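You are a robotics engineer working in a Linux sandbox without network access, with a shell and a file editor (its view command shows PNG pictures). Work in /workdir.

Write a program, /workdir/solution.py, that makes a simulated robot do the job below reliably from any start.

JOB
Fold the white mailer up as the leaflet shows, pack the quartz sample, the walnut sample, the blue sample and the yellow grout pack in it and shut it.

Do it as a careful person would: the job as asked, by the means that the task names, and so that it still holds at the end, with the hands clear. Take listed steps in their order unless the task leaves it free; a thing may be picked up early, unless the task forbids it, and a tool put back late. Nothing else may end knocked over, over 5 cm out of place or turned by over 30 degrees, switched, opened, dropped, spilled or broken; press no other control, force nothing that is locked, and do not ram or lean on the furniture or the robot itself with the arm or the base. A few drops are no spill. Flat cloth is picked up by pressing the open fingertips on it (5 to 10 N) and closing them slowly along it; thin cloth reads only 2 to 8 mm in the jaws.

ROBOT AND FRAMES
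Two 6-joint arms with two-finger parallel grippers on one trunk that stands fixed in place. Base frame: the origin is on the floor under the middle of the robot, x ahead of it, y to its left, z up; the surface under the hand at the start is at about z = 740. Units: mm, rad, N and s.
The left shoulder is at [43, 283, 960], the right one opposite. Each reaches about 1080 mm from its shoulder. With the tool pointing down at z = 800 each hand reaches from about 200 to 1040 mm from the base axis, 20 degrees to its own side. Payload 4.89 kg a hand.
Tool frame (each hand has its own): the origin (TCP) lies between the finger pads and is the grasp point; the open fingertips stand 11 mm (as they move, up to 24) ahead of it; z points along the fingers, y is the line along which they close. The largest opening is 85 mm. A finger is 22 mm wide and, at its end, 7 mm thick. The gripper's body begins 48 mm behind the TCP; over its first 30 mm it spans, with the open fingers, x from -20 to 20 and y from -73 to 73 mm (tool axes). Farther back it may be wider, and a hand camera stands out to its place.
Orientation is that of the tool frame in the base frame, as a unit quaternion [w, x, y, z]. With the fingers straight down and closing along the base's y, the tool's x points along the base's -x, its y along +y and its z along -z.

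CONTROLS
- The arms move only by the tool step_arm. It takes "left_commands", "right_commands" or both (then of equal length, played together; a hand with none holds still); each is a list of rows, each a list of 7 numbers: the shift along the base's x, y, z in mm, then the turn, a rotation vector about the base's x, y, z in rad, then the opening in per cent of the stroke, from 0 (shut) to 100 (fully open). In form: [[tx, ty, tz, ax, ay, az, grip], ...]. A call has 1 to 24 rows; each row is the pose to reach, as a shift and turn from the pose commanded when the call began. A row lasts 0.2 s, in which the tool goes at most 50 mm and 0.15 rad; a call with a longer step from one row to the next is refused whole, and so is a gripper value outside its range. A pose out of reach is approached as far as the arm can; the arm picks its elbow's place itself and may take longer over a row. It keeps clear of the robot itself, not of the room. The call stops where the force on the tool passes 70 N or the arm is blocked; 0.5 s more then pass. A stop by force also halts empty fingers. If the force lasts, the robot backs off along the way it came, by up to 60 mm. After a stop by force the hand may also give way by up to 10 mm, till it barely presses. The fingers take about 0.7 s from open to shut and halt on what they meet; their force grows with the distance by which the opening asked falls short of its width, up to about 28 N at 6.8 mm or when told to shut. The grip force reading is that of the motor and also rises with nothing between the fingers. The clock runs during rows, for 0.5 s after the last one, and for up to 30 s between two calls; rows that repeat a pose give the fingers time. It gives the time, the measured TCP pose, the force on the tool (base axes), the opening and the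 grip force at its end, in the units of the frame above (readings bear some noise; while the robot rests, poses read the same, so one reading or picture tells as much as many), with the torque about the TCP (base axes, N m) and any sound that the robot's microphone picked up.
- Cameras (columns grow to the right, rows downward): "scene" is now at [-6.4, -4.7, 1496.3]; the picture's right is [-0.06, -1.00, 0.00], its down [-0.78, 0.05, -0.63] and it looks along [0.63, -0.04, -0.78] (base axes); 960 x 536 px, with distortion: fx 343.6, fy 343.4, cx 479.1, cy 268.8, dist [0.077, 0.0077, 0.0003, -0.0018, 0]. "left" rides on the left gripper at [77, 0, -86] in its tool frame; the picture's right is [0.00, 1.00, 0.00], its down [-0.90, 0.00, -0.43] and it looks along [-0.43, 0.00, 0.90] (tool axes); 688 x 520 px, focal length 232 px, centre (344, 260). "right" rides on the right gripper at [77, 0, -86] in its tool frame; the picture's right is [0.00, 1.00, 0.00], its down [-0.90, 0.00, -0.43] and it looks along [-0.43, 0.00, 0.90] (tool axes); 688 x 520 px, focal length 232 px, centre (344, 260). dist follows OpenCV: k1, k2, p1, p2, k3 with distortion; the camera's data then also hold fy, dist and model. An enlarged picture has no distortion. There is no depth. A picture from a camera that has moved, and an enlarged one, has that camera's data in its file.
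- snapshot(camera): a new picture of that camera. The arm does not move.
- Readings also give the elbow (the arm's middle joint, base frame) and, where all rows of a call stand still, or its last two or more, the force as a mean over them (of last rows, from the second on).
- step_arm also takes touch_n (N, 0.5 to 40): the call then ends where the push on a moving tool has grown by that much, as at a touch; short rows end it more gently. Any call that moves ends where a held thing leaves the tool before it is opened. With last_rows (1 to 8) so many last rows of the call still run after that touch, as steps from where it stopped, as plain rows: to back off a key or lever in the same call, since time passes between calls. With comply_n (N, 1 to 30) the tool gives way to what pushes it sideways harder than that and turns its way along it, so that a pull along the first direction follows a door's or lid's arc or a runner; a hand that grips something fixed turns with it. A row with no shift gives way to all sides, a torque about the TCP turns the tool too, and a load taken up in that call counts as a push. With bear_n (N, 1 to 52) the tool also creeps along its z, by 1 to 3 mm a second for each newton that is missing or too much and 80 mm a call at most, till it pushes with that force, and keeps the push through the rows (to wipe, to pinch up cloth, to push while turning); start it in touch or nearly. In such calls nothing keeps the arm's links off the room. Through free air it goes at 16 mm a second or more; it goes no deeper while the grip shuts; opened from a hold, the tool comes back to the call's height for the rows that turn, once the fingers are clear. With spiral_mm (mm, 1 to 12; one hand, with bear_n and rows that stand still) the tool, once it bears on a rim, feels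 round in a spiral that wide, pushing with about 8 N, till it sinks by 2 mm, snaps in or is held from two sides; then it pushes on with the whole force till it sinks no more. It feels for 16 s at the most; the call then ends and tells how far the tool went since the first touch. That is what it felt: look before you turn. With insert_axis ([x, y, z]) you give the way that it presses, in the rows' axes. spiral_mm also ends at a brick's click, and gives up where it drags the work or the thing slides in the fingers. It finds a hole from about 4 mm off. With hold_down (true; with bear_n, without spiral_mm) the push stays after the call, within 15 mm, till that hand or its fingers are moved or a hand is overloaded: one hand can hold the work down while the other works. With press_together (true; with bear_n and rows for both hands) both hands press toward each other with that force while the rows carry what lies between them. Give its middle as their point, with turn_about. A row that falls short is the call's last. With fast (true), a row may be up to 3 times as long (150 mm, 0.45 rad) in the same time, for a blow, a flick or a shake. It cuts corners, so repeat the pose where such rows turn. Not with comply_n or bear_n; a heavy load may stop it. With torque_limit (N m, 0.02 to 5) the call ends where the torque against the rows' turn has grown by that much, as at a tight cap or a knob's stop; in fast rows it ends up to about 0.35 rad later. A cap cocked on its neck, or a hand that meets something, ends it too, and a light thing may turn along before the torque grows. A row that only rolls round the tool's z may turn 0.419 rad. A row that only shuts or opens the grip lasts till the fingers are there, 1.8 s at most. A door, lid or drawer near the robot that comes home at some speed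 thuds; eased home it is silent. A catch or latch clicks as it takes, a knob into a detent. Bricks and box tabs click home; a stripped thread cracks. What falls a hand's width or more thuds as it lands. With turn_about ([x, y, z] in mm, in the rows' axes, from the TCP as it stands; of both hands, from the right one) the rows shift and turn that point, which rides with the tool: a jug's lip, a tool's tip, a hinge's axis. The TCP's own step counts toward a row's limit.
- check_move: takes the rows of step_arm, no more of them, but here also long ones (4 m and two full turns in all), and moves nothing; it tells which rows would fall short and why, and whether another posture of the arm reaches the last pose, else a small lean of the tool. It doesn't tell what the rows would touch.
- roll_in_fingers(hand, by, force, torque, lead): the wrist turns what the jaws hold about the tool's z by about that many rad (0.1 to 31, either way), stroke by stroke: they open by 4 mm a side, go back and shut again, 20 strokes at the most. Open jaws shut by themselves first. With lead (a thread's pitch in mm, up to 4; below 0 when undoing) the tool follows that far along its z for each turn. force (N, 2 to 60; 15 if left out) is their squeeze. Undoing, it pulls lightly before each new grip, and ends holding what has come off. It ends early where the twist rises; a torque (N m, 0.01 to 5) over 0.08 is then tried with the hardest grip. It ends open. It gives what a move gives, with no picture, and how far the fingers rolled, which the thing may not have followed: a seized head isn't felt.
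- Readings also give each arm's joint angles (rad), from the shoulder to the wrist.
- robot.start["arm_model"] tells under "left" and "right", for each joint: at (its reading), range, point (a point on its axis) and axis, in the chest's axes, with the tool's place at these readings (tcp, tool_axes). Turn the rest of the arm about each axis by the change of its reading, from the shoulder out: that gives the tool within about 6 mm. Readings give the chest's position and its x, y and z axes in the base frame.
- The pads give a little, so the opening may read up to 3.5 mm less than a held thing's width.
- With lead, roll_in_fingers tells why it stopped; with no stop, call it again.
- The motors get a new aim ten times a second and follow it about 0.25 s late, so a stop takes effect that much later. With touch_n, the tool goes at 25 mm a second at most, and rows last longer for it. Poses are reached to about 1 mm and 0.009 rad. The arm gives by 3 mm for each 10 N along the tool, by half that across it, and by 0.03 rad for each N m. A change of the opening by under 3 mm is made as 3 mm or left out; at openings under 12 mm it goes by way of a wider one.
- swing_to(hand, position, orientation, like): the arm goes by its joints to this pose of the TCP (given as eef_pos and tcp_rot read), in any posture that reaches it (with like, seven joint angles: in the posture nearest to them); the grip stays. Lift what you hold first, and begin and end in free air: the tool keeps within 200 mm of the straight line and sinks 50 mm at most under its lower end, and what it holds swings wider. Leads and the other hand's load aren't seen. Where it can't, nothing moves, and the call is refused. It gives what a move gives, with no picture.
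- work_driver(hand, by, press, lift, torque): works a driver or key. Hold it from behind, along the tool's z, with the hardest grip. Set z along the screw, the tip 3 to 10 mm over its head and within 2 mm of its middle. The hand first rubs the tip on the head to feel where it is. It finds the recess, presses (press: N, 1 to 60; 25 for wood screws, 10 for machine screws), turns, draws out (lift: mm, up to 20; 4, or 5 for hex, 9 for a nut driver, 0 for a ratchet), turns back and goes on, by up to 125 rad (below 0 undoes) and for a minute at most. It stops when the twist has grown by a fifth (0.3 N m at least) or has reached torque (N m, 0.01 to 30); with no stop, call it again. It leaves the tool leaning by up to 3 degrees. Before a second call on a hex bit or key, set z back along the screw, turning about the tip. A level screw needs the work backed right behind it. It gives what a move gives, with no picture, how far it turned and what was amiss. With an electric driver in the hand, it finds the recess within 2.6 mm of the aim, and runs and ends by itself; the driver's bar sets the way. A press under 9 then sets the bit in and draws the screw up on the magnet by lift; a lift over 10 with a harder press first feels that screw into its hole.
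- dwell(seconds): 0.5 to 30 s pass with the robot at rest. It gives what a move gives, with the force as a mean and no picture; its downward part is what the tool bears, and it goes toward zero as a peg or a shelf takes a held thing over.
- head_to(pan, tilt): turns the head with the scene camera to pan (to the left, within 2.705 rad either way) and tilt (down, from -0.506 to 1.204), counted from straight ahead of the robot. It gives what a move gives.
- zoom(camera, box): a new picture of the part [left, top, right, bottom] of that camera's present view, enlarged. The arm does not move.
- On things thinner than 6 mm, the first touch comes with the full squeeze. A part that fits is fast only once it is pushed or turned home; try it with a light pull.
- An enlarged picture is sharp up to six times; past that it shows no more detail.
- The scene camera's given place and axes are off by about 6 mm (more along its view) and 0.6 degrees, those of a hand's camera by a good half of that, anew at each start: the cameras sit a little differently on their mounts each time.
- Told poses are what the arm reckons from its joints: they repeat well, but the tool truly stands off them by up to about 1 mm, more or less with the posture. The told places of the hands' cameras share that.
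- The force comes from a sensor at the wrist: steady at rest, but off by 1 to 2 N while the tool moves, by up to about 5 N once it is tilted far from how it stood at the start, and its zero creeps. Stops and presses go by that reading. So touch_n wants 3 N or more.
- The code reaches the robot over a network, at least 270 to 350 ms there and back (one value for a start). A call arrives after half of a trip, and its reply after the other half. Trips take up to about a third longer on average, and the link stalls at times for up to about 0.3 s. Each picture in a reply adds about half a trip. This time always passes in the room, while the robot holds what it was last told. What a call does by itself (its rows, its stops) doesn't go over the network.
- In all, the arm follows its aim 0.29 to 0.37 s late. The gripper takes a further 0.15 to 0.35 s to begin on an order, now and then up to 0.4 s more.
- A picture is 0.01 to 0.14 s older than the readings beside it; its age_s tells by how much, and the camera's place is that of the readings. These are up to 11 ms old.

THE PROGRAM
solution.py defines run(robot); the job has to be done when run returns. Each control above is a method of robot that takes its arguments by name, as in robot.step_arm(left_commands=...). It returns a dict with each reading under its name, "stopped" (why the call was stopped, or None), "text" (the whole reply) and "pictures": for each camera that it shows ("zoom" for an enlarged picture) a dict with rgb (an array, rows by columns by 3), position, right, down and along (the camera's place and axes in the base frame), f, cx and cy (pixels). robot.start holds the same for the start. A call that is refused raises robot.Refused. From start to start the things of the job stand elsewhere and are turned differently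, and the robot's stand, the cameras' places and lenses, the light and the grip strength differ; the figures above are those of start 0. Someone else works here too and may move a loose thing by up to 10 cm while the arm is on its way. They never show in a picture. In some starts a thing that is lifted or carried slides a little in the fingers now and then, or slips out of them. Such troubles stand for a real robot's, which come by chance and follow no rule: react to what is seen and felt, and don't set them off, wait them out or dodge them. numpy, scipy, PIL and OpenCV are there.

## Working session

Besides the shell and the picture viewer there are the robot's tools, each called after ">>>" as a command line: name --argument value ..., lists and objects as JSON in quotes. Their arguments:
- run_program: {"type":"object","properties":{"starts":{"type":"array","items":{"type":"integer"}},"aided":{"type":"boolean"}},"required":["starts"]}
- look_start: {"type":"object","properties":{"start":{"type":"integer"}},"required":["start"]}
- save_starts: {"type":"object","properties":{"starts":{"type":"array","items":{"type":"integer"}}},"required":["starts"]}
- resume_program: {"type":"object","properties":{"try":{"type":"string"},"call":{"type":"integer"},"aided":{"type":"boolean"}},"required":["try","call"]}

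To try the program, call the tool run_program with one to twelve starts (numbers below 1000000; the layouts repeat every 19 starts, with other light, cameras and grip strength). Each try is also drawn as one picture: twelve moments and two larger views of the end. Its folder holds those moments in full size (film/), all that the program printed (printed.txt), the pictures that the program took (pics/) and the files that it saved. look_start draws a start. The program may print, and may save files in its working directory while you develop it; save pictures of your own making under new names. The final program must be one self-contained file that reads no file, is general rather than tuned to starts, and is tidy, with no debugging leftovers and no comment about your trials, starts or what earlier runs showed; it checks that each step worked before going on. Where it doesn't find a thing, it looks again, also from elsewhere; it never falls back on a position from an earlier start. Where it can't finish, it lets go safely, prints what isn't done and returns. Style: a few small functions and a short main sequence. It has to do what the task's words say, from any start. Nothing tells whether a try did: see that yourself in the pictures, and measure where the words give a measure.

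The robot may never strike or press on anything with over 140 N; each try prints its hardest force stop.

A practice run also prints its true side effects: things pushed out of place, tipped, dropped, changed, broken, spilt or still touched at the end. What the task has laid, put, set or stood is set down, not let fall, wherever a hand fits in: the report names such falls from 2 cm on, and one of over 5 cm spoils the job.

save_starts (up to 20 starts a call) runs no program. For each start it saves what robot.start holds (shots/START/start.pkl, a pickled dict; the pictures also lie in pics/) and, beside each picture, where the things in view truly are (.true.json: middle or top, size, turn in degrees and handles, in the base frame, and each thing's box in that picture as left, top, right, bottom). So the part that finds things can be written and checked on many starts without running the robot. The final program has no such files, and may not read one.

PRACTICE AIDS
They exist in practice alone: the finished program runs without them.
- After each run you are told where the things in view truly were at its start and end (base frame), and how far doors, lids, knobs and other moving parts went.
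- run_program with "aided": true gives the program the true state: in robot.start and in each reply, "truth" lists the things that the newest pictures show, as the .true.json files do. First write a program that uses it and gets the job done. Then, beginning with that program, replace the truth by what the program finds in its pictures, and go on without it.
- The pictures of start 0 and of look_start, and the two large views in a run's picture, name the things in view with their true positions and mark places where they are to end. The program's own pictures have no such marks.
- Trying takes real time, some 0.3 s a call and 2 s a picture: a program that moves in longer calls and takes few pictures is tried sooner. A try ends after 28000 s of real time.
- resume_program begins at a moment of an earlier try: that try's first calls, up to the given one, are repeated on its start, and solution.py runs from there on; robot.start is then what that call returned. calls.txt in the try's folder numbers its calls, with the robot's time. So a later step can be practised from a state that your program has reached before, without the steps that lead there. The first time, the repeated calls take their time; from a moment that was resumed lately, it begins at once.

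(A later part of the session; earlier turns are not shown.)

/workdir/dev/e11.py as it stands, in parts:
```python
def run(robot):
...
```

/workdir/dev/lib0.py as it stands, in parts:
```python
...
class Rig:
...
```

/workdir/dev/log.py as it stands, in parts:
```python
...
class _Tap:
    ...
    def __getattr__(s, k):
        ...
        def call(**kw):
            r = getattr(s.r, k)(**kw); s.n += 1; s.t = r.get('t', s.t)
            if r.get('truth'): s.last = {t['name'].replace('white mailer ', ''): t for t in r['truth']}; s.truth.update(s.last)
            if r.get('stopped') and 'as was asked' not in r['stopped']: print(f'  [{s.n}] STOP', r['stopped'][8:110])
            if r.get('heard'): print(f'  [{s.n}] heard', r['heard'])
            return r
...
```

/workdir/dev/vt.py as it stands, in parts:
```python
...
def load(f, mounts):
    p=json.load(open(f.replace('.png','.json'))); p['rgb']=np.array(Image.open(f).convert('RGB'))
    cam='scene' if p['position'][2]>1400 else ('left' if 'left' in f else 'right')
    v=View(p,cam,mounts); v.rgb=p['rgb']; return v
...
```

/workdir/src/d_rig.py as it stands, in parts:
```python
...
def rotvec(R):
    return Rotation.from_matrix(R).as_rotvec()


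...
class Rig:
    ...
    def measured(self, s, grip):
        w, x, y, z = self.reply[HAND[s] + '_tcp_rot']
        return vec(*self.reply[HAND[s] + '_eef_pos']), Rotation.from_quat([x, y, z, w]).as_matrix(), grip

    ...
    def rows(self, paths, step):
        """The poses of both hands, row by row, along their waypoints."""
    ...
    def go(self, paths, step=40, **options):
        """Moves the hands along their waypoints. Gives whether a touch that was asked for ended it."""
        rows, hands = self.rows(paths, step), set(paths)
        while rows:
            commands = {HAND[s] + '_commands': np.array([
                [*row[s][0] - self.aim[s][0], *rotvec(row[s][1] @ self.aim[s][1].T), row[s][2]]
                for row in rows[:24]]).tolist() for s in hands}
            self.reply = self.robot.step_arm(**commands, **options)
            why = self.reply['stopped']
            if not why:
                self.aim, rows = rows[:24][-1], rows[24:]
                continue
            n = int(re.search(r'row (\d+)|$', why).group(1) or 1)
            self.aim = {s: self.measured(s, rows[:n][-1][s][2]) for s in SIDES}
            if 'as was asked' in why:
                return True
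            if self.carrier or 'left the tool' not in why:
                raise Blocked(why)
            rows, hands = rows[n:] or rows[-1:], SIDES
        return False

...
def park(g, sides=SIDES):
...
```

```bash
cd /workdir && cat > dev/dry.py <<'E'
import sys, pickle, json, inspect, glob, numpy as np
exec(''.join(open(f).read() for f in sorted(glob.glob('/workdir/src/[a-g]_*.py'))))
EDGE={0:440,1:390,2:540,3:440,4:440,5:440,6:390,7:390,8:390,9:390,10:490,11:440,12:490,13:440,14:540,15:490,16:540,17:440,18:390}
class Fake:
    def __init__(s,n):
        s.start=st=pickle.load(open(f'/workdir/shots/{n}/start.pkl','rb')); s.A=st['arm_model']; s.q={h:np.array(s.A[h]['at']) for h in s.A}; s.t=0; s.calls=0; s.worst={}
        s.cmd={h:s.fk(h,s.q[h])[:2] for h in s.A}; s.w={h:85. for h in s.A}; s.start=s.reply(); s.heldw=None
    def fk(s,h,q):
        A=s.A[h]; R,o=np.eye(3),np.array([0,0,960.]); P=[];X=[]
        for k in range(7):
            p,a=np.array(A['point'][k]),np.array(A['axis'][k],float); P.append(R@p+o); X.append(R@a)
            T=cv2.Rodrigues(a*(q[k]-A['at'][k]))[0]; R,o=R@T,o+R@(p-T@p)
        return R@np.array(A['tcp'])+o, R@Rotation.from_matrix(np.array(A['tool_axes']).T).as_matrix(), np.array(P), np.array(X)
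    def ik(s,h,p,R):
        q=s.q[h]; lim=np.array(s.A[h]['range'])
        for _ in range(25):
            c,M,P,X=s.fk(h,q); e=np.r_[p-c,300*rotvec(R@M.T)]
            if np.linalg.norm(e)<.3: break
            J=np.c_[np.cross(X,c-P),300*X].T; q=np.clip(q+np.clip(J.T@np.linalg.solve(J@J.T+300*np.eye(6),e),-.2,.2),lim[:,0],lim[:,1])
        s.q[h]=q; return np.linalg.norm(e)
    def note(s,kind,val):
        fn=[f.function for f in inspect.stack(0) if f.function not in('note','step_arm','go','move','<lambda>')][:2]; k=(kind,*fn)
        s.worst[k]=max(s.worst.get(k,(-1e9,)),val)
    def pts(s,h):
        c,M,P,X=s.fk(h,s.q[h]); ch=[P[3],P[4],P[5],P[6],c-M[:,2]*70]
        return np.concatenate([np.linspace(a,b,6) for a,b in zip(ch,ch[1:])]),P
    def step_arm(s,**kw):
        new=dict(s.cmd); s.calls+=1; rows={h:np.array(kw[h+'_commands']) for h in s.A if h+'_commands' in kw}
        for r in rows.values():
            d=np.diff(np.vstack([np.zeros(7),r]),axis=0); assert len(r)<=24 and np.linalg.norm(d[:,:3],axis=1).max()<=50 and 0<=r[:,6].min() and r[:,6].max()<=100
        for i in range(len(r)):
            for h,r in rows.items():
                new[h]=(s.cmd[h][0]+r[i,:3],cv2.Rodrigues(r[i,3:6])[0]@s.cmd[h][1]); s.w[h]=r[i,6]*.85
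                q0=s.q[h]; e=s.ik(h,*new[h])
                if e>2: s.note('short '+h,(round(e),np.round(new[h][0]).tolist(),np.round(s.q[h],1).tolist()))
                if abs(s.q[h]-q0).max()>.45: s.note('jump '+h,(round(abs(s.q[h]-q0).max(),2),np.round(new[h][0]).tolist()))
                P=s.pts(h)[1]
                if P[4:,2].min()<830: s.note('low '+h,(round(830-P[4:,2].min()),np.round(P[4:]).tolist()))
            a,b=s.pts('left')[0],s.pts('right')[0]; d=np.linalg.norm(a[:,None]-b,axis=2).min()
            if d<135: s.note('near',(round(135-d),))
        s.cmd=new; s.t+=.2*len(r)+.9; return s.reply()
    def reply(s):
        r={'stopped':None,'heard':'click'}
        for h in s.A:
            x,y,z,w=Rotation.from_matrix(s.cmd[h][1]).as_quat(); r|={h+'_eef_pos':s.cmd[h][0],h+'_tcp_rot':[w,x,y,z],h+'_width':s.w[h]+(7 if 36<s.w[h]<42.2 else 0)}
        return r
    def dwell(s,seconds): s.t+=seconds+.4; return s.reply()
for n in map(int,sys.argv[1:]):
    T={t['name']:t for c in ('scene','left','right') for t in json.load(open(f'/workdir/shots/{n}/pics/000_{c}.true.json'))['things']}
    D=lambda t:defaultdict(float,x=t['centre'][0],y=t['centre'][1],yaw=t['yaw']); S={k:D(T[k.name]) for k in SAMPLES}
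    class V_: pass
    def search(v,sh,st,*a): st.update(D(T['white mailer'])); return 1
    fit=lambda *a:1; find_edge=lambda *a:defaultdict(float,x=EDGE[n],yaw=-90)
    Rig.survey=Rig.zoom=Rig.hand_view=Rig.turn_head=lambda *a:None
    def look(g,scans=()):
        park(g)
        for e in SIDES:
            if ('ear',1,e) in scans and ('wall',-e) in scans: g.box['wall',e]=81
        if set(scans)=={('wall',1),('wall',-1)}: g.box['wall',1]=g.box['wall',-1]=86
    def find_samples(g,w=SAMPLES): park(g); return S,None
    def free_spot(g,plan,k,st,least): S[k]=defaultdict(float,x=max(st['x'],EDGE[n]+100),y=np.sign(st['y'])*(least+35),yaw=0); S[k],out=st,S[k]; pend.append((k,out)); return out
    pend=[]; _sd=globals().get('_sd') or set_down
    def set_down(g,*a):
        _sd(g,*a)
        if pend: k,o=pend.pop(); S[k]=o
    r=Fake(n); run(r); print('start',n,'edge',EDGE[n],'time',round(r.t),'calls',r.calls)
    for k,v in r.worst.items(): print('   ',k,v)
E
time python3 dev/dry.py 18 2 2>&1 | cut -c1-200
```

```text
start 18 edge 390 time 769 calls 217
start 2 edge 540 time 771 calls 217
    ('short right', 'shut_lid', 'ensure') (104, [679.0, 0.0, 1066.0], [0.4, 1.2, 0.0, 0.0, 0.5, 1.4, 0.3])
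real	0m8.982s
user	0m9.021s
sys	0m0.073s
```

```bash
cd /workdir; ls src dev; cat dev/build.sh; wc -l src/*
```

```text
dev:
build.sh
cal.pkl
dry.py
e1.py
e10.py
e11.py
e2.py
e3.py
e4.py
e5.py
e6.py
e7.py
e8.py
e9.py
geom.py
lib0.py
log.py
mk.sh
mont.py
rect.py
steps.py
steps2.py
steps_old.py
survey.py
t1.py
t2.py
t3.py
t4.py
t5.py
t6.py
vt.py

src:
a_head.py
b_shapes.py
c_vision.py
d_rig.py
e_samples.py
f_fold.py
g_main.py
#!/bin/bash
# build.sh [extra files] -> solution.py
cd /workdir; cat src/[a-g]_*.py "$@" > solution.py; python3 -m py_compile solution.py
   41 src/a_head.py
  148 src/b_shapes.py
  162 src/c_vision.py
  274 src/d_rig.py
  105 src/e_samples.py
  315 src/f_fold.py
   50 src/g_main.py
 1095 total
```

```bash
cd /workdir; cat src/a_head.py src/b_shapes.py src/c_vision.py
```

```text
"""Folds a roll-end mailer from its flat blank, packs four samples in it and shuts it.

Places are given in the mailer's frame: u to the right, v toward the lid, z up from the table.
A side s is -1 (left) or 1 (right), an end e is -1 (front) or 1 (back). Angles are in degrees.
"""
import re
from collections import defaultdict

import cv2
import numpy as np
from scipy.spatial.transform import Rotation

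TABLE = 740.0
U, V, Z = np.eye(3)
SIDES = (-1, 1)
HAND = {-1: 'left', 1: 'right'}


class Failed(Exception):
    """A step did not work, and trying again did not help."""


def vec(*parts):
    return np.array(parts, float)


def unit(v):
    return v / np.linalg.norm(v, axis=-1, keepdims=True)


def sin(a):
    return np.sin(np.radians(a))


def cos(a):
    return np.cos(np.radians(a))


def turn(axis, a):
    return cv2.Rodrigues(np.radians(a) * axis)[0]


# ---------------------------------------------------------------- shapes

def blank_panels():
    """The panels of the blank: name -> (parent, point of its crease, way out from it, outline)."""
    def whole(half):
        return half + [(-u, v) for u, v in half[::-1]]

    def side(s, e, outline):
        return [(s * u, e * v) for u, v in outline]

    panels = {
        'base': (None, 0 * U, V, whole([(108.3, -66.5), (108.3, 66.5)])),
        ('wall', -1): ('base', -66.5 * V, -V, whole([(105, -66.5), (105, -139.3)])),
        ('wall', 1): ('base', 66.5 * V, V, whole([(105, 66.5), (105, 139.6)])),
        'lid': (('wall', 1), 139.6 * V, V, whole([(97.3, 139.6), (97.3, 268)])),
        'tuck': ('lid', 268 * V, V, whole([(92, 268), (92, 317), (87, 329), (74, 335)]))}
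    for s in SIDES:
        for e in SIDES:
            panels['ear', s, e] = (('wall', e), s * 105 * U, s * U, side(
                s, e, [(105, 69.5), (166.5, 69.5), (166.5, 121.5), (140, 134.7), (105, 136.7)]))
        panels['outer', s] = ('base', s * 108.3 * U, s * U, side(
            s, 1, [(108.3, -67.5), (181.3, -67.5), (181.3, 67.5), (108.3, 67.5)]))
        panels['top', s] = (('outer', s), s * 181.3 * U, s * U, side(
            s, 1, [(181.3, -64), (188.1, -64), (188.1, 64), (181.3, 64)]))
        panels['inner', s] = (('top', s), s * 188.1 * U, s * U, side(
            s, 1, [(188.1, -63), (258.2, -61.2), (258.2, 61.2), (188.1, 63)]))
        panels['wing', s] = ('lid', s * 97.3 * U, s * U, side(
            s, 1, [(97.3, 140.5), (110, 143.3), (125.5, 152.3), (140.7, 167.3), (160.4, 195.5), (160.4, 239), (97.3, 261.3)]))
    return panels


PANELS = blank_panels()


def within(outline, points):
    """Which of the points lie in the convex outline."""
    a = np.array(outline, float)
    along, to = np.roll(a, -1, 0) - a, points[:, None, :2] - a
    cross = along[:, 0] * to[..., 1] - along[:, 1] * to[..., 0]
    return (cross >= 0).all(1) | (cross <= 0).all(1)


def rim(outline, spacing=5):
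    """Points along a convex outline, with the ways along it and out of it."""
    corners = np.pad(np.array(outline, float), ((0, 0), (0, 1)))
    rows = []
    for a, b in zip(corners, np.roll(corners, -1, 0)):
        n, along = int(np.linalg.norm(b - a) / spacing), unit(b - a)
        out = np.cross(along, Z)
        out *= np.sign(out @ (a - corners.mean(0)))
        rows += [(a + (b - a) * (k + .5) / n, along, out) for k in range(n)]
    return np.array(rows)


RIMS = {name: rim(panel[3]) for name, panel in PANELS.items()}
CUT = {name: ~np.any([within(panel[3], rows[:, 0] + .5 * rows[:, 2]) for panel in PANELS.values()], 0)
       for name, rows in RIMS.items()}


def stand(state):
    """Axes and origin of a thing that lies at x, y, yaw."""
    return turn(Z, state['yaw']), vec(state['x'], state['y'], TABLE + state['z'])


class Mailer:
    """The mailer's shape; a state holds its place and the angle of each panel."""
    radius, tint = 60, vec(-.6, 0, 1)

    @staticmethod
    def parts(state):
        """Axes and origin of each panel's middle plane."""
        R, o = stand(state)
        parts = {None: (R, o + 1.5 * Z)}
        for name, (parent, crease, out, _) in PANELS.items():
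            (R, o), T = parts[parent], turn(np.cross(out, Z), state[name])
            parts[name] = (R @ T, o + R @ (crease - T @ crease))
        del parts[None]
        return parts

    @staticmethod
    def depth(parts, eye, points):
        """How far behind each point the ray from the eye first meets card."""
        ray = unit(points - eye)
        first = np.full(len(points), np.inf)
        for name, (R, o) in parts.items():
            start, way = (eye - o) @ R, ray @ R
            t = -start[2] / np.where(abs(way[:, 2]) < 1e-6, 1e-6, way[:, 2])
            hit = (t > 0) & within(PANELS[name][3], start + t[:, None] * way)
            first[hit] = np.minimum(first[hit], t[hit])
        return first - np.linalg.norm(points - eye, axis=1)

    def edges(self, state, eye):
        """The edges that show from the eye, for each panel in its own axes: the rim of its face,
        and the far side of a cut edge that stands before other card."""
        parts = self.parts(state)
        rims = np.concatenate([RIMS[name] @ R.T + np.outer(U, o) for name, (R, o) in parts.items()])
        behind = self.depth(parts, eye, rims[:, 0] + 4.5 * rims[:, 2])
        shows = (self.depth(parts, eye, rims[:, 0] - 3 * rims[:, 2]) > -2) & (behind > 12)
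        twice = shows & (behind < np.inf) & ((unit(eye - rims[:, 0]) * rims[:, 2]).sum(1) > .5)
        edges, at = {}, 0
        for name, (R, o) in parts.items():
            rows = RIMS[name]
            face, mine = np.outer(U, 1.5 * np.sign((eye - o) @ R[:, 2]) * Z), slice(at, at + len(rows))
            edges[name] = np.concatenate([rows[shows[mine]] + face, rows[twice[mine] & CUT[name]] * [[1], [1], [-1]] - face])
            at += len(rows)
        return edges


class Solid:
    """A shape of one part."""

    @staticmethod
    def parts(state):
        return {'body': stand(state)}


class Sample(Solid):
    """A block. colour is its red over green, green over blue and green, as logarithms less the
    table's; tint weighs the logarithms of red, green and blue so that it stands out from the table."""

    def __init__(self, name, size, colour, tint):
        self.name, self.size, self.colour, self.tint = name, vec(*size), vec(*colour), vec(*tint)
        self.outline = self.size[:2] / 2 * [(1, 1), (-1, 1), (-1, -1), (1, -1)]
        self.radius = self.size[0] / 2

    def edges(self, state, eye):
        """Its silhouette: the foot of the sides that face the eye, the top of the others."""
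        (R, o), rows = stand(state), rim(self.outline, 3)
        rows[:, 0, 2] = self.size[2] * ((((eye - o) @ R - rows[:, 0]) * rows[:, 2]).sum(1) < 0)
        return {'body': rows}


class TableEdge(Solid):
    tint = vec(0, 1, 0)

    @staticmethod
    def edges(state, eye):
        return {'body': np.array([(u * U, U, -V) for u in range(-420, 421, 10)])}


MAILER = Mailer()
QUARTZ = Sample('quartz sample', (100, 50, 20), (-.14, -.23, .3), (-.6, 0, 1))
WALNUT = Sample('walnut sample', (100, 50, 19), (.15, -.02, -.72), (.6, -1, 0))
BLUE = Sample('blue sample', (100, 50, 18), (-.36, -.57, -.55), (-1, 0, .6))
YELLOW = Sample('yellow grout pack', (90, 45, 18), (0, .88, .05), (0, .5, -1))
SAMPLES = (QUARTZ, WALNUT, BLUE, YELLOW)


# ---------------------------------------------------------------- seeing

class View:
    """A picture without distortion; mounts holds how its camera sits off its told place."""

    def __init__(self, picture, camera, mounts):
        self.camera, self.mounts, self.f = camera, mounts, picture['f']
        self.centre = vec(picture['cx'], picture['cy'])
        self.told = np.array([picture[k] for k in ('right', 'down', 'along')]).T, vec(*picture['position'])
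        rgb = np.asarray(picture['rgb'], np.float32)
        self.log = np.log(cv2.GaussianBlur(rgb, (0, 0), 1.0) + 8)
        self.size = vec(rgb.shape[1], rgb.shape[0] if camera == 'scene' else self.centre[1] + .1 * self.f)

    def pose(self):
        off = vec(*(self.mounts[self.camera, k] for k in range(6)))
        R, o = self.told
        return R @ turn(off[3:], 1), o + R @ off[:3]

    def project(self, points):
        R, o = self.pose()
        p = (points - o) @ R
        return self.centre + self.f * p[..., :2] / np.maximum(p[..., 2:], 1)

    def sample(self, image, pixels):
        """The image at the pixels, and NaN outside the part that is free of the hand."""
        flat = pixels.reshape(-1, pixels.shape[-2], 2).astype(np.float32)
        found = cv2.remap(image.astype(np.float32), flat, None, cv2.INTER_LINEAR).reshape(pixels.shape[:-1] + image.shape[2:])
        found[((pixels < 1) | (pixels > self.size - 2)).any(-1)] = np.nan
        return found


def placed(shape, state, edges):
    parts = shape.parts(state)
    return np.concatenate([rows @ parts[name][0].T + np.outer(U, parts[name][1]) for name, rows in edges.items()])


def outline_in(view, rows):
    """Pixels of edge points, their outward normals, and the pixels that a mm takes there."""
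    at = view.project(rows[..., 0, :])
    along, out = (view.project(rows[..., 0, :] + rows[..., k, :]) - at for k in (1, 2))
    normal = unit(along[..., ::-1] * (1, -1))
    normal *= np.sign((normal * out).sum(-1, keepdims=True))
    return at, normal, view.f / np.linalg.norm(rows[..., 0, :] - view.pose()[1], axis=-1)


def contrast(view, image, rows, width):
    """For each edge point from 0 to 1: how clearly the image falls off across it."""
    at, normal, scale = outline_in(view, rows)
    step = normal * scale[..., None] * width
    return np.nan_to_num(np.tanh((view.sample(image, at - step) - view.sample(image, at + step)) / .15)).clip(0)


def search(view, shape, state, reach, swing, width=9):
    """Moves the state to the best place within reach (mm) and swing (degrees); gives its score."""
    image = cv2.GaussianBlur(view.log @ shape.tint, (0, 0), width * view.f / np.linalg.norm(view.pose()[1] - stand(state)[1]) / 3)
    shifts = np.pad(np.mgrid[-reach:reach + 1:width, -reach:reach + 1:width].reshape(2, -1).T, ((0, 0), (0, 1)))
    best = (-1, 0, 0 * U)
    for yaw in state['yaw'] + np.arange(-swing, swing + .1, 20 * width / shape.radius):
        trial = defaultdict(float, state, yaw=yaw)
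        rows = placed(shape, trial, shape.edges(trial, view.pose()[1]))
        rows = rows[::1 + len(rows) // 120] + shifts[:, None, None] * U[:, None]
        scores = contrast(view, image, rows, width * .8).mean(1)
        best = max(best, (scores.max(), yaw, shifts[scores.argmax()]), key=lambda b: b[0])
    state.update(x=state['x'] + best[2][0], y=state['y'] + best[2][1], yaw=best[1])
    return best[0]


def scan(view, shape, state, name, angles):
    """Sets the panel to that one of the angles at which the picture shows its edges best."""
    image = cv2.GaussianBlur(view.log @ shape.tint, (0, 0), 1.5)

    def score(a):
        state[name] = a
        return (contrast(view, image, placed(shape, state, shape.edges(state, view.pose()[1])), 2) - .4).sum()
    state[name] = max(angles, key=score)


def match(view, image, rows, reach):
    """For each edge point: the pixel of the picture's nearest edge, its normal, its scale, a weight."""
    at, normal, scale = outline_in(view, rows)
    t = np.arange(-reach - .5, reach + .6, .25)
    profile = view.sample(image, at[:, None] + (normal * scale[:, None])[:, None] * t[:, None])
    fall = np.nan_to_num(profile[:, :-2] - profile[:, 2:]) * 2 / np.minimum(scale, 1.3)[:, None]
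    peak = (fall[:, 1:-1] >= fall[:, :-2]) & (fall[:, 1:-1] > fall[:, 2:]) & (fall[:, 1:-1] > .025)
    merit = np.sqrt(np.where(peak, fall[:, 1:-1], 0)) * np.exp(-(t[2:-2] / reach) ** 2)
    return at + normal * (scale * t[2:-2][merit.argmax(1)])[:, None], normal, scale, np.minimum(merit.max(1) / .25, 1)


def fit(views, shape, state, slack, reaches=(9, 6, 4, 3, 2)):
    """Draws the shape's edges onto those in the views. slack names what may change, and by about how
    much: keys of the state or of the cameras' mounts. Gives the share of the edges that were found."""
    homes = [views[0].mounts if key in views[0].mounts else state for key in slack]
    first, sigma = vec(*(home[key] for home, key in zip(homes, slack))), vec(*slack.values())
    images, x = [view.log @ shape.tint for view in views], first.copy()

    def misses(x):
        for home, key, value in zip(homes, slack, x):
            home[key] = value
        return np.concatenate([((view.project(placed(shape, state, e)[:, 0]) - m[0]) * m[1]).sum(1) / m[2]
                               for view, e, m in zip(views, edges, matches)])
    for reach in reaches:
        edges = [shape.edges(state, view.pose()[1]) for view in views]
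        matches = [match(view, image, placed(shape, state, e), reach) for view, image, e in zip(views, images, edges)]
        sure, miss = np.concatenate([m[3] for m in matches]), misses(x)
        slope = np.array([(misses(x + d) - miss) / .01 for d in .01 * np.eye(len(x))]).T
        step = 0 * x
        for _ in range(6):
            weight = .2 * sure / (1 + ((miss + slope @ step) / (reach / 3)) ** 2) ** 2
            step = np.linalg.solve((slope.T * weight) @ slope + np.diag(sigma ** -2),
                                   (first - x) / sigma ** 2 - (slope.T * weight) @ miss)
        x += step
        miss = misses(x)
    inside = np.concatenate([~np.isnan(view.sample(image, m[0])) for view, image, m in zip(views, images, matches)])
    return ((sure > .3) & (abs(miss) < 1.2)).sum() / max(inside.sum(), 1)


def find_edge(view, beyond):
    """The table's front edge: the first long dark line on the way from x = beyond to the robot."""
    xs, yaws, image = np.arange(beyond, 250, -3.), np.arange(-95, -84.9, .5), view.log @ TableEdge.tint
    rows = [placed(TableEdge, defaultdict(float, yaw=yaw), TableEdge.edges(None, None)) for yaw in yaws]
    scores = np.array([contrast(view, image, r + xs[:, None, None, None] * np.outer(U, U), 4).mean(1) for r in rows])
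    clear = np.flatnonzero(scores.max(0) > .65)
    if not len(clear):
        return None
    j, i = np.unravel_index(scores[:, clear[0]:clear[0] + 4].argmax(), scores[:, clear[0]:clear[0] + 4].shape)
    edge = defaultdict(float, x=xs[clear[0] + i], yaw=yaws[j])
    return edge if fit([view], TableEdge, edge, {'x': 10, 'yaw': 2}, (6, 4, 3)) > .4 else None


class Plan:
    """The table seen from above, each cell named for the nearest colour: a sample's or the wood's."""
    CELL = 3.

    def __init__(self, view, edge, mailer):
        x, y = np.mgrid[edge['x'] - 45:edge['x'] + 560:self.CELL, -750:750:self.CELL]
        self.cells = np.dstack([x, y, 0 * x + TABLE + 12])
        colour = view.sample(view.log, view.project(self.cells)) @ np.array([(1, -1, 0), (0, 1, -1), (0, 1, 0)]).T
        colour -= np.nanmedian(colour[(x > edge['x'] + 20) & (abs(y) < 500)], 0)
        known = [sample.colour for sample in SAMPLES] + [(0, 0, 0), (.02, .03, -.65), (.5, .35, -.5), (-.15, -.22, -1.5)]
        self.kind = np.linalg.norm((np.nan_to_num(colour, nan=-9)[:, :, None] - known) * (1.5, 1, .12), axis=-1).argmin(-1)
        eye, points = view.pose()[1], self.cells.reshape(-1, 3)
        self.covered = (MAILER.depth(MAILER.parts(mailer), eye, points) < np.inf).reshape(x.shape)
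        self.wood = np.isin(self.kind, (len(SAMPLES), len(SAMPLES) + 1)) & ~self.covered & (x > edge['x'])

    def share(self, mask, size, yaw, hole=(0, 0)):
        """For each cell: how much of a rectangle around it, less a hole, lies in the mask."""
        n = int(np.hypot(*size) / 2 / self.CELL) + 1
        p = abs(np.dstack(np.mgrid[-n:n + 1, -n:n + 1]) * self.CELL @ turn(Z, yaw)[:2, :2]) * 2
        kernel = (p < size).all(-1) & ~(p < hole).all(-1)
        return cv2.filter2D(mask.astype(np.float32), -1, kernel / kernel.sum(), borderType=cv2.BORDER_CONSTANT)

    def guess(self, sample):
        """The state in which a patch of the sample's colour and size best stands out on the wood."""
        mask, size, best = (self.kind == SAMPLES.index(sample)) & ~self.covered, sample.size[:2], (0, None)
        for yaw in range(0, 180, 10):
            score = self.share(mask, size, yaw) * self.share(self.wood | self.covered, size + 50, yaw, size + 18)
            x, y, _ = self.cells.reshape(-1, 3)[score.argmax()]
            best = max(best, (score.max(), defaultdict(float, x=x, y=y, yaw=yaw)), key=lambda b: b[0])
        return best
```

```bash
cd /workdir; cat src/d_rig.py src/e_samples.py
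```

```text
# ---------------------------------------------------------------- moving

class Blocked(Exception):
    """A move was stopped by force, or lost what it carried."""


def tool(z, x):
    """Tool axes with the fingers along z and the camera's side toward x."""
    z = unit(vec(*z))
    x = unit(x - z * (x @ z))
    return np.column_stack([x, np.cross(z, x), z])


UPRIGHT = tool(-Z, -V)


def tip_ahead(grip):
    """How far the fingertips stand ahead of the TCP at this opening (per cent)."""
    return np.sqrt(57.5 ** 2 - (.425 * grip - 5.5) ** 2) - 33


def rotvec(R):
    return Rotation.from_matrix(R).as_rotvec()


def between(a, b, f):
    return a[0] + f * (b[0] - a[0]), cv2.Rodrigues(f * rotvec(b[1] @ a[1].T))[0] @ a[1], a[2] + f * (b[2] - a[2])


class Rig:
    """The robot and what it knows. A pose is (TCP, axes, grip) in the base frame; a waypoint is
    (fingertips, axes, grip) in the mailer's frame."""

    def __init__(self, robot):
        self.robot, self.reply = robot, robot.start
        self.box = defaultdict(float, x=650, y=0, yaw=-90)
        self.mounts = {(camera, k): 0. for camera in ('scene', 'left', 'right') for k in range(6)}
        self.aim = {s: self.measured(s, min(self.width(s) / .85, 100)) for s in SIDES}
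        self.scene = self.edge = self.carrier = None
        self.bent = {}

    def width(self, s):
        return max(self.reply[HAND[s] + '_width'], 0)

    def measured(self, s, grip):
        w, x, y, z = self.reply[HAND[s] + '_tcp_rot']
        return vec(*self.reply[HAND[s] + '_eef_pos']), Rotation.from_quat([x, y, z, w]).as_matrix(), grip

    def pose(self, waypoint):
        (M, o), (tip, R, grip) = stand(self.box), waypoint
        return o + M @ (tip - R[:, 2] * tip_ahead(grip)), M @ R, grip

    def waypoint(self, pose):
        (M, o), (p, R, grip) = stand(self.box), pose
        return M.T @ (p + R[:, 2] * tip_ahead(grip) - o), M.T @ R, grip

    def here(self, s):
        return self.waypoint(self.aim[s])

    def rows(self, paths, step):
        """The poses of both hands, row by row, along their waypoints."""
        rows, last = [], self.aim
        for i in range(max(map(len, paths.values()))):
            goal = {**last, **{s: self.pose(path[min(i, len(path) - 1)]) for s, path in paths.items()}}
            n = max(max(np.linalg.norm(goal[s][0] - last[s][0]) / step,
                        np.linalg.norm(rotvec(goal[s][1] @ last[s][1].T)) / .14) for s in paths)
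            n = max(int(np.ceil(n - 1e-6)), 1)
            rows += [{s: between(last[s], goal[s], (k + 1) / n) for s in SIDES} for k in range(n)]
            last = goal
        return rows

    def go(self, paths, step=40, **options):
        """Moves the hands along their waypoints. Gives whether a touch that was asked for ended it."""
        rows, hands = self.rows(paths, step), set(paths)
        while rows:
            commands = {HAND[s] + '_commands': np.array([
                [*row[s][0] - self.aim[s][0], *rotvec(row[s][1] @ self.aim[s][1].T), row[s][2]]
                for row in rows[:24]]).tolist() for s in hands}
            self.reply = self.robot.step_arm(**commands, **options)
            why = self.reply['stopped']
            if not why:
                self.aim, rows = rows[:24][-1], rows[24:]
                continue
            n = int(re.search(r'row (\d+)|$', why).group(1) or 1)
            self.aim = {s: self.measured(s, rows[:n][-1][s][2]) for s in SIDES}
            if 'as was asked' in why:
                return True
            if self.carrier or 'left the tool' not in why:
                raise Blocked(why)
            rows, hands = rows[n:] or rows[-1:], SIDES
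        return False

    def move(self, s, path, step=40, **options):
        return self.go({s: path}, step, **options)

    def dwell(self, seconds):
        self.reply = self.robot.dwell(seconds=seconds)

    def turn_head(self, pan, tilt):
        self.robot.head_to(pan=pan, tilt=tilt)
        self.scene = View(self.robot.snapshot(camera='scene')['pictures']['scene'], 'scene', self.mounts)

    def zoom(self, points, margin):
        """An enlarged scene picture that holds the points with a margin (mm) around them."""
        pixels = self.scene.project(np.array(points))
        low, high = pixels.min(0), pixels.max(0)
        half = max(((high - low) / 2 + margin * self.scene.f / 850) / (1, .56)) * vec(1, .56)
        half *= min(1, *(self.scene.size / 2 - 1) / half)
        middle = np.clip((low + high) / 2, half, self.scene.size - 1 - half)
        box = [int(p) for p in (*middle - half, *middle + half)]
        return View(self.robot.zoom(camera='scene', box=box)['pictures']['zoom'], 'scene', self.mounts)

    def survey(self):
        return self.zoom([(x, y, TABLE) for x in (430, 1050) for y in (-600, 600)], 40)

    def hand_view(self, s):
        return View(self.robot.snapshot(camera=HAND[s])['pictures'][HAND[s]], HAND[s], self.mounts)


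def shifted(waypoint, by):
    return (waypoint[0] + by, *waypoint[1:])


def backed(waypoint, by):
    return shifted(waypoint, -by * waypoint[1][:, 2])


def touching(point, normal, R):
    """Shut fingers whose foremost corner lies on the plane through the point with this normal."""
    return point + normal * (11 * abs(normal @ R[:, 0]) + 7 * abs(normal @ R[:, 1])), R, 0


def leaning(s, lean):
    """Fingers that point inward and down from the side s, the camera to the front."""
    return tool((-s * sin(lean), 0, -cos(lean)), -V)


def sideways(s):
    """Fingers that point down and close along v, the camera to the side s."""
    return tool(-Z, s * U)


def gate(s, R=UPRIGHT, grip=0, z=130):
    """The place beside the mailer by which a hand comes and goes, clear of the lid and its wings."""
    return vec(s * 280, -20, z), R, grip


def home(g, s):
    """Out of the scene camera's sight."""
    return g.waypoint((vec(520, s * -480, TABLE + 324), tool(-Z, -U), 0))


def way_to(s, goal, z=110):
    """Waypoints from home to a goal that is free from above."""
    (u, v, _), R, grip = goal
    return [gate(s, R, grip), (vec(u, min(v, -20), z), R, grip), (vec(u, v, z), R, grip), goal]


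def way_home(g, s):
    tip, R, grip = g.here(s)
    path = []
    if tip[2] < 8 and grip > 0:
        grip = min(grip + 8, 100)
        path += [(tip + 18 * Z, R, grip)] * 2
    z = max(tip[2], 110)
    path.append((vec(*tip[:2], z), R, grip))
    if s * tip[0] < 260:
        path += [(vec(tip[0], min(tip[1], -20), z), R, grip), gate(s, R, grip, max(z, 130))]
    return path + [home(g, s)]


def park(g, sides=SIDES):
    away = [s for s in sides if np.linalg.norm(g.here(s)[0] - home(g, s)[0]) > 5]
    if away:
        g.go({s: way_home(g, s) for s in away})
    for s in away:
        if np.linalg.norm(g.measured(s, 0)[0] - g.aim[s][0]) > 1:
            g.aim[s] = g.measured(s, 0)


def back_out(g):
    """After a stop: hands that are down open a little and draw back along their fingers."""
    for s in SIDES:
        tip, R, grip = g.here(s)
        if tip[2] < 290:
            grip = min(max(grip, g.width(s) / .85) + 12, 100)
            g.move(s, [(tip, R, grip)] * 2 + [backed((tip, R, grip), 90)], step=15)


def press_down(g, s, u, v, R, grip, depth):
    """Holds the card on the table with the open fingertips."""
    above = (vec(u, v, 12), R, grip)
    g.move(s, way_to(s, above))
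    g.move(s, [shifted(above, -(12 + depth) * Z)], step=4)


def clamp(g, s, u=70):
    press_down(g, s, s * u, -3, sideways(s), 50, 5)


def hold_aside(g, s):
    press_down(g, s, s * 232, 25, sideways(s), 62, 8)


# ---------------------------------------------------------------- keeping track

def corners(box):
    return [R @ vec(u, v, 0) + o for name, (R, o) in MAILER.parts(box).items() for u, v in PANELS[name][3]]


def look(g, scans=()):
    """Measures the mailer with both hands out of sight. scans: panel -> the angles that it may have."""
    park(g)
    for reach, swing, width in ((20, 6, 4), (128, 40, 8), (128, 40, 6)):
        box = defaultdict(float, g.box)
        view = g.zoom(corners(box), reach + 30)
        search(view, MAILER, box, reach, swing, width)
        for name in scans:
            scan(view, MAILER, box, name, scans[name])
        slack = {name: 3 for name in PANELS if name in scans or abs(box[name]) > .01}
        if fit([view], MAILER, box, {'x': 10, 'y': 10, 'yaw': 3, **slack}, (6, 4, 3, 2, 2)) > .5:
            g.box = box
            return
        g.turn_head(.08 * (width - 7), .9)
    raise Failed('the mailer is not to be seen')


def ensure(g, what, done, step, tries=3):
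    """Takes the step until done() holds. A step gives the panels that are to be measured after it."""
    scans = ()
    for _ in range(tries):
        if done():
            return
        try:
            scans = step() or ()
        except Blocked:
            back_out(g)
        look(g, scans)
    if not done():
        raise Failed(what)


def find_blank(g):
    """Finds the blank and the table's edge, and with the blank as a target, the cameras' true places."""
    mounts = {(camera, k): (6 if k < 3 else .6) * (1 if camera == 'scene' else .6) for camera, k in g.mounts}
    place = {'x': 20, 'y': 20, 'yaw': 5}
    for pan, tilt in ((0, .9), (0, .9), (.15, .8), (-.15, 1.)):
        park(g)
        g.turn_head(pan, tilt)
        g.mounts.update(dict.fromkeys(g.mounts, 0.))
        if search(g.survey(), MAILER, g.box, 240, 180, 12) < .6:
            continue
        views = []
        for way in (lambda s: (vec(s * 140, 90, 160), UPRIGHT, 0), lambda s: (vec(s * 230, 20, 160), sideways(-s), 0)):
            g.go({s: [way(s)] for s in SIDES})
            g.dwell(.5)
            views += [g.hand_view(s) for s in SIDES]
        g.go({s: [home(g, s)] for s in SIDES})
        near = g.zoom(corners(g.box), 40)
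        fit(views, MAILER, g.box, place, (25, 18, 12))
        if fit([near] + views, MAILER, g.box, {**place, **mounts}, (20, 14, 9, 6, 4, 3, 2, 2)) > .78:
            g.box['yaw'] = (g.box['yaw'] + 270) % 360 - 270
            g.edge = find_edge(g.survey(), g.box['x'])
            if g.edge:
                return
    raise Failed('the blank or the edge of the table is not to be seen')


def edge_v(g, u=0):
    """The v at which the table's edge crosses the line u."""
    (M, o), (E, e) = stand(g.box), stand(g.edge)
    return (e - o - u * M[:, 0]) @ E[:, 1] / (M[:, 1] @ E[:, 1])


# ---------------------------------------------------------------- samples

def find_samples(g, wanted=SAMPLES):
    """The states of the wanted samples on the table, and the plan in which they were found."""
    park(g)
    for pan, tilt in ((.2, .85), (-.2, .95), (0, .9)):
        view = g.survey()
        plan, found = Plan(view, g.edge, g.box), {}
        for sample in wanted:
            score, state = plan.guess(sample)
            if score > .3 and fit([view], sample, state, {'x': 15, 'y': 15, 'yaw': 10}, (12, 9, 6, 4, 3)) > .35:
                found[sample] = state
        if len(found) == len(wanted):
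            return found, plan
        g.turn_head(pan, tilt)
    raise Failed(' and '.join(f'the {sample.name}' for sample in wanted if sample not in found) + ' not found')


def grasp(g, sample, state, extra):
    """Fingers round the sample where it lies, open by extra (mm), leaning away from the lid."""
    (R, o), (M, origin) = stand(state), stand(g.box)
    along = M.T @ R[:, 0] * -np.sign(R[0, 0] + 1e-9)
    return M.T @ (o - origin) + 4.5 * Z, tool(-Z * cos(7) - along * sin(7), along), (sample.size[1] + extra) / .85


def pick(g, sample, state):
    """Takes the sample up, after a second look from above it. Gives the hand that holds it."""
    s = -1 if state['y'] > g.box['y'] else 1
    seen = defaultdict(float, state)
    g.move(s, [shifted(grasp(g, sample, seen, 30), z * Z) for z in (150, 65)])
    if fit([g.hand_view(s)], sample, seen, {'x': 10, 'y': 10, 'yaw': 6}, (9, 6, 4, 3, 2)) < .5:
        raise Blocked('it is no longer there')
    around = grasp(g, sample, seen, 17)
    g.move(s, [shifted(around, 22 * Z)] * 2)
    if g.move(s, [around], step=5, touch_n=8):
        raise Blocked('a finger met something')
    tight = grasp(g, sample, seen, -8)
    g.move(s, [tight] * 3 + [shifted(tight, 10 * Z)], step=10)
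    if abs(g.width(s) - sample.size[1]) > 4:
        raise Blocked('it is not in the fingers')
    g.carrier = s
    return s


def set_down(g, sample, s, path, floor):
    """Carries the sample along the path, lowers it till it stands on floor (mm) and lets go."""
    tip, R, grip = path[-1]
    g.move(s, path + [(vec(*tip[:2], floor + 18), R, grip)], step=25)
    if abs(g.width(s) - sample.size[1]) > 4:
        raise Blocked('it has left the fingers')
    g.move(s, [(vec(*tip[:2], floor - 1), R, grip)], step=3, touch_n=5)
    g.carrier = None
    free = (g.here(s)[0], R, (sample.size[1] + 7) / .85)
    g.move(s, [free] * 3 + [shifted(free, 30 * Z), (vec(*tip[:2], 100), *free[1:])], step=15)


def free_spot(g, plan, sample, state, least):
    """The nearest bare place for the sample that is at least so far to its side."""
    x, y = plan.cells[..., 0], plan.cells[..., 1]
    R, o = stand(state)
    own = (abs((plan.cells - o) @ R)[..., :2] < sample.size[:2] / 2 + 18).all(-1)
    bare = plan.share(plan.wood | own, (135, 105), 0)
    out = y * np.sign(state['y']) - least - 33
    cost = np.hypot(x - o[0], y - o[1]) + 5000 * (1 - bare) + 1e4 * ((out < 0) | (out > 45) | (x < g.edge['x'] + 100))
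    return defaultdict(float, x=x.flat[cost.argmin()], y=y.flat[cost.argmin()], yaw=0)


def make_room(g):
    """Puts aside those samples that lie where the blank or the hands have to go."""
    for _ in range(10):
        found, plan = find_samples(g)
        least = {sample: max(345, np.sign(state['y']) * g.box['y'] + 285) for sample, state in found.items()}
        near = [sample for sample, state in found.items() if least[sample] > abs(
            placed(sample, state, sample.edges(state, 0 * U))[:, 0, 1]).min()]
        if not near:
            return
        sample = max(near, key=lambda n: abs(found[n]['y']))
        spot = grasp(g, sample, free_spot(g, plan, sample, found[sample], least[sample]), -8)
        try:
            s = pick(g, sample, found[sample])
            set_down(g, sample, s, [shifted(g.here(s), 18 * Z), shifted(spot, 28 * Z)], 0)
        except Blocked:
            g.carrier = None
            back_out(g)
    raise Failed('the samples could not be moved out of the way')


def pack(g, sample, u, floor):
    """Lays the sample in the box at u, on floor (mm)."""
    R, tight = tool((0, sin(7), -cos(7)), -V), (sample.size[1] - 8) / .85
    for _ in range(5):
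        state = find_samples(g, [sample])[0][sample]
        try:
            s = pick(g, sample, state)
            path = [shifted(g.here(s), 18 * Z)] + [(vec(*p), R, tight) for p in (
                (s * 200, -12, 35), (s * 190, -12, 102), (u, -12, 102), (u, 6, 100))]
            set_down(g, sample, s, path, floor)
            return look(g)
        except Blocked:
            g.carrier = None
            back_out(g)
            look(g)
    raise Failed(f'the {sample.name} could not be packed')
```

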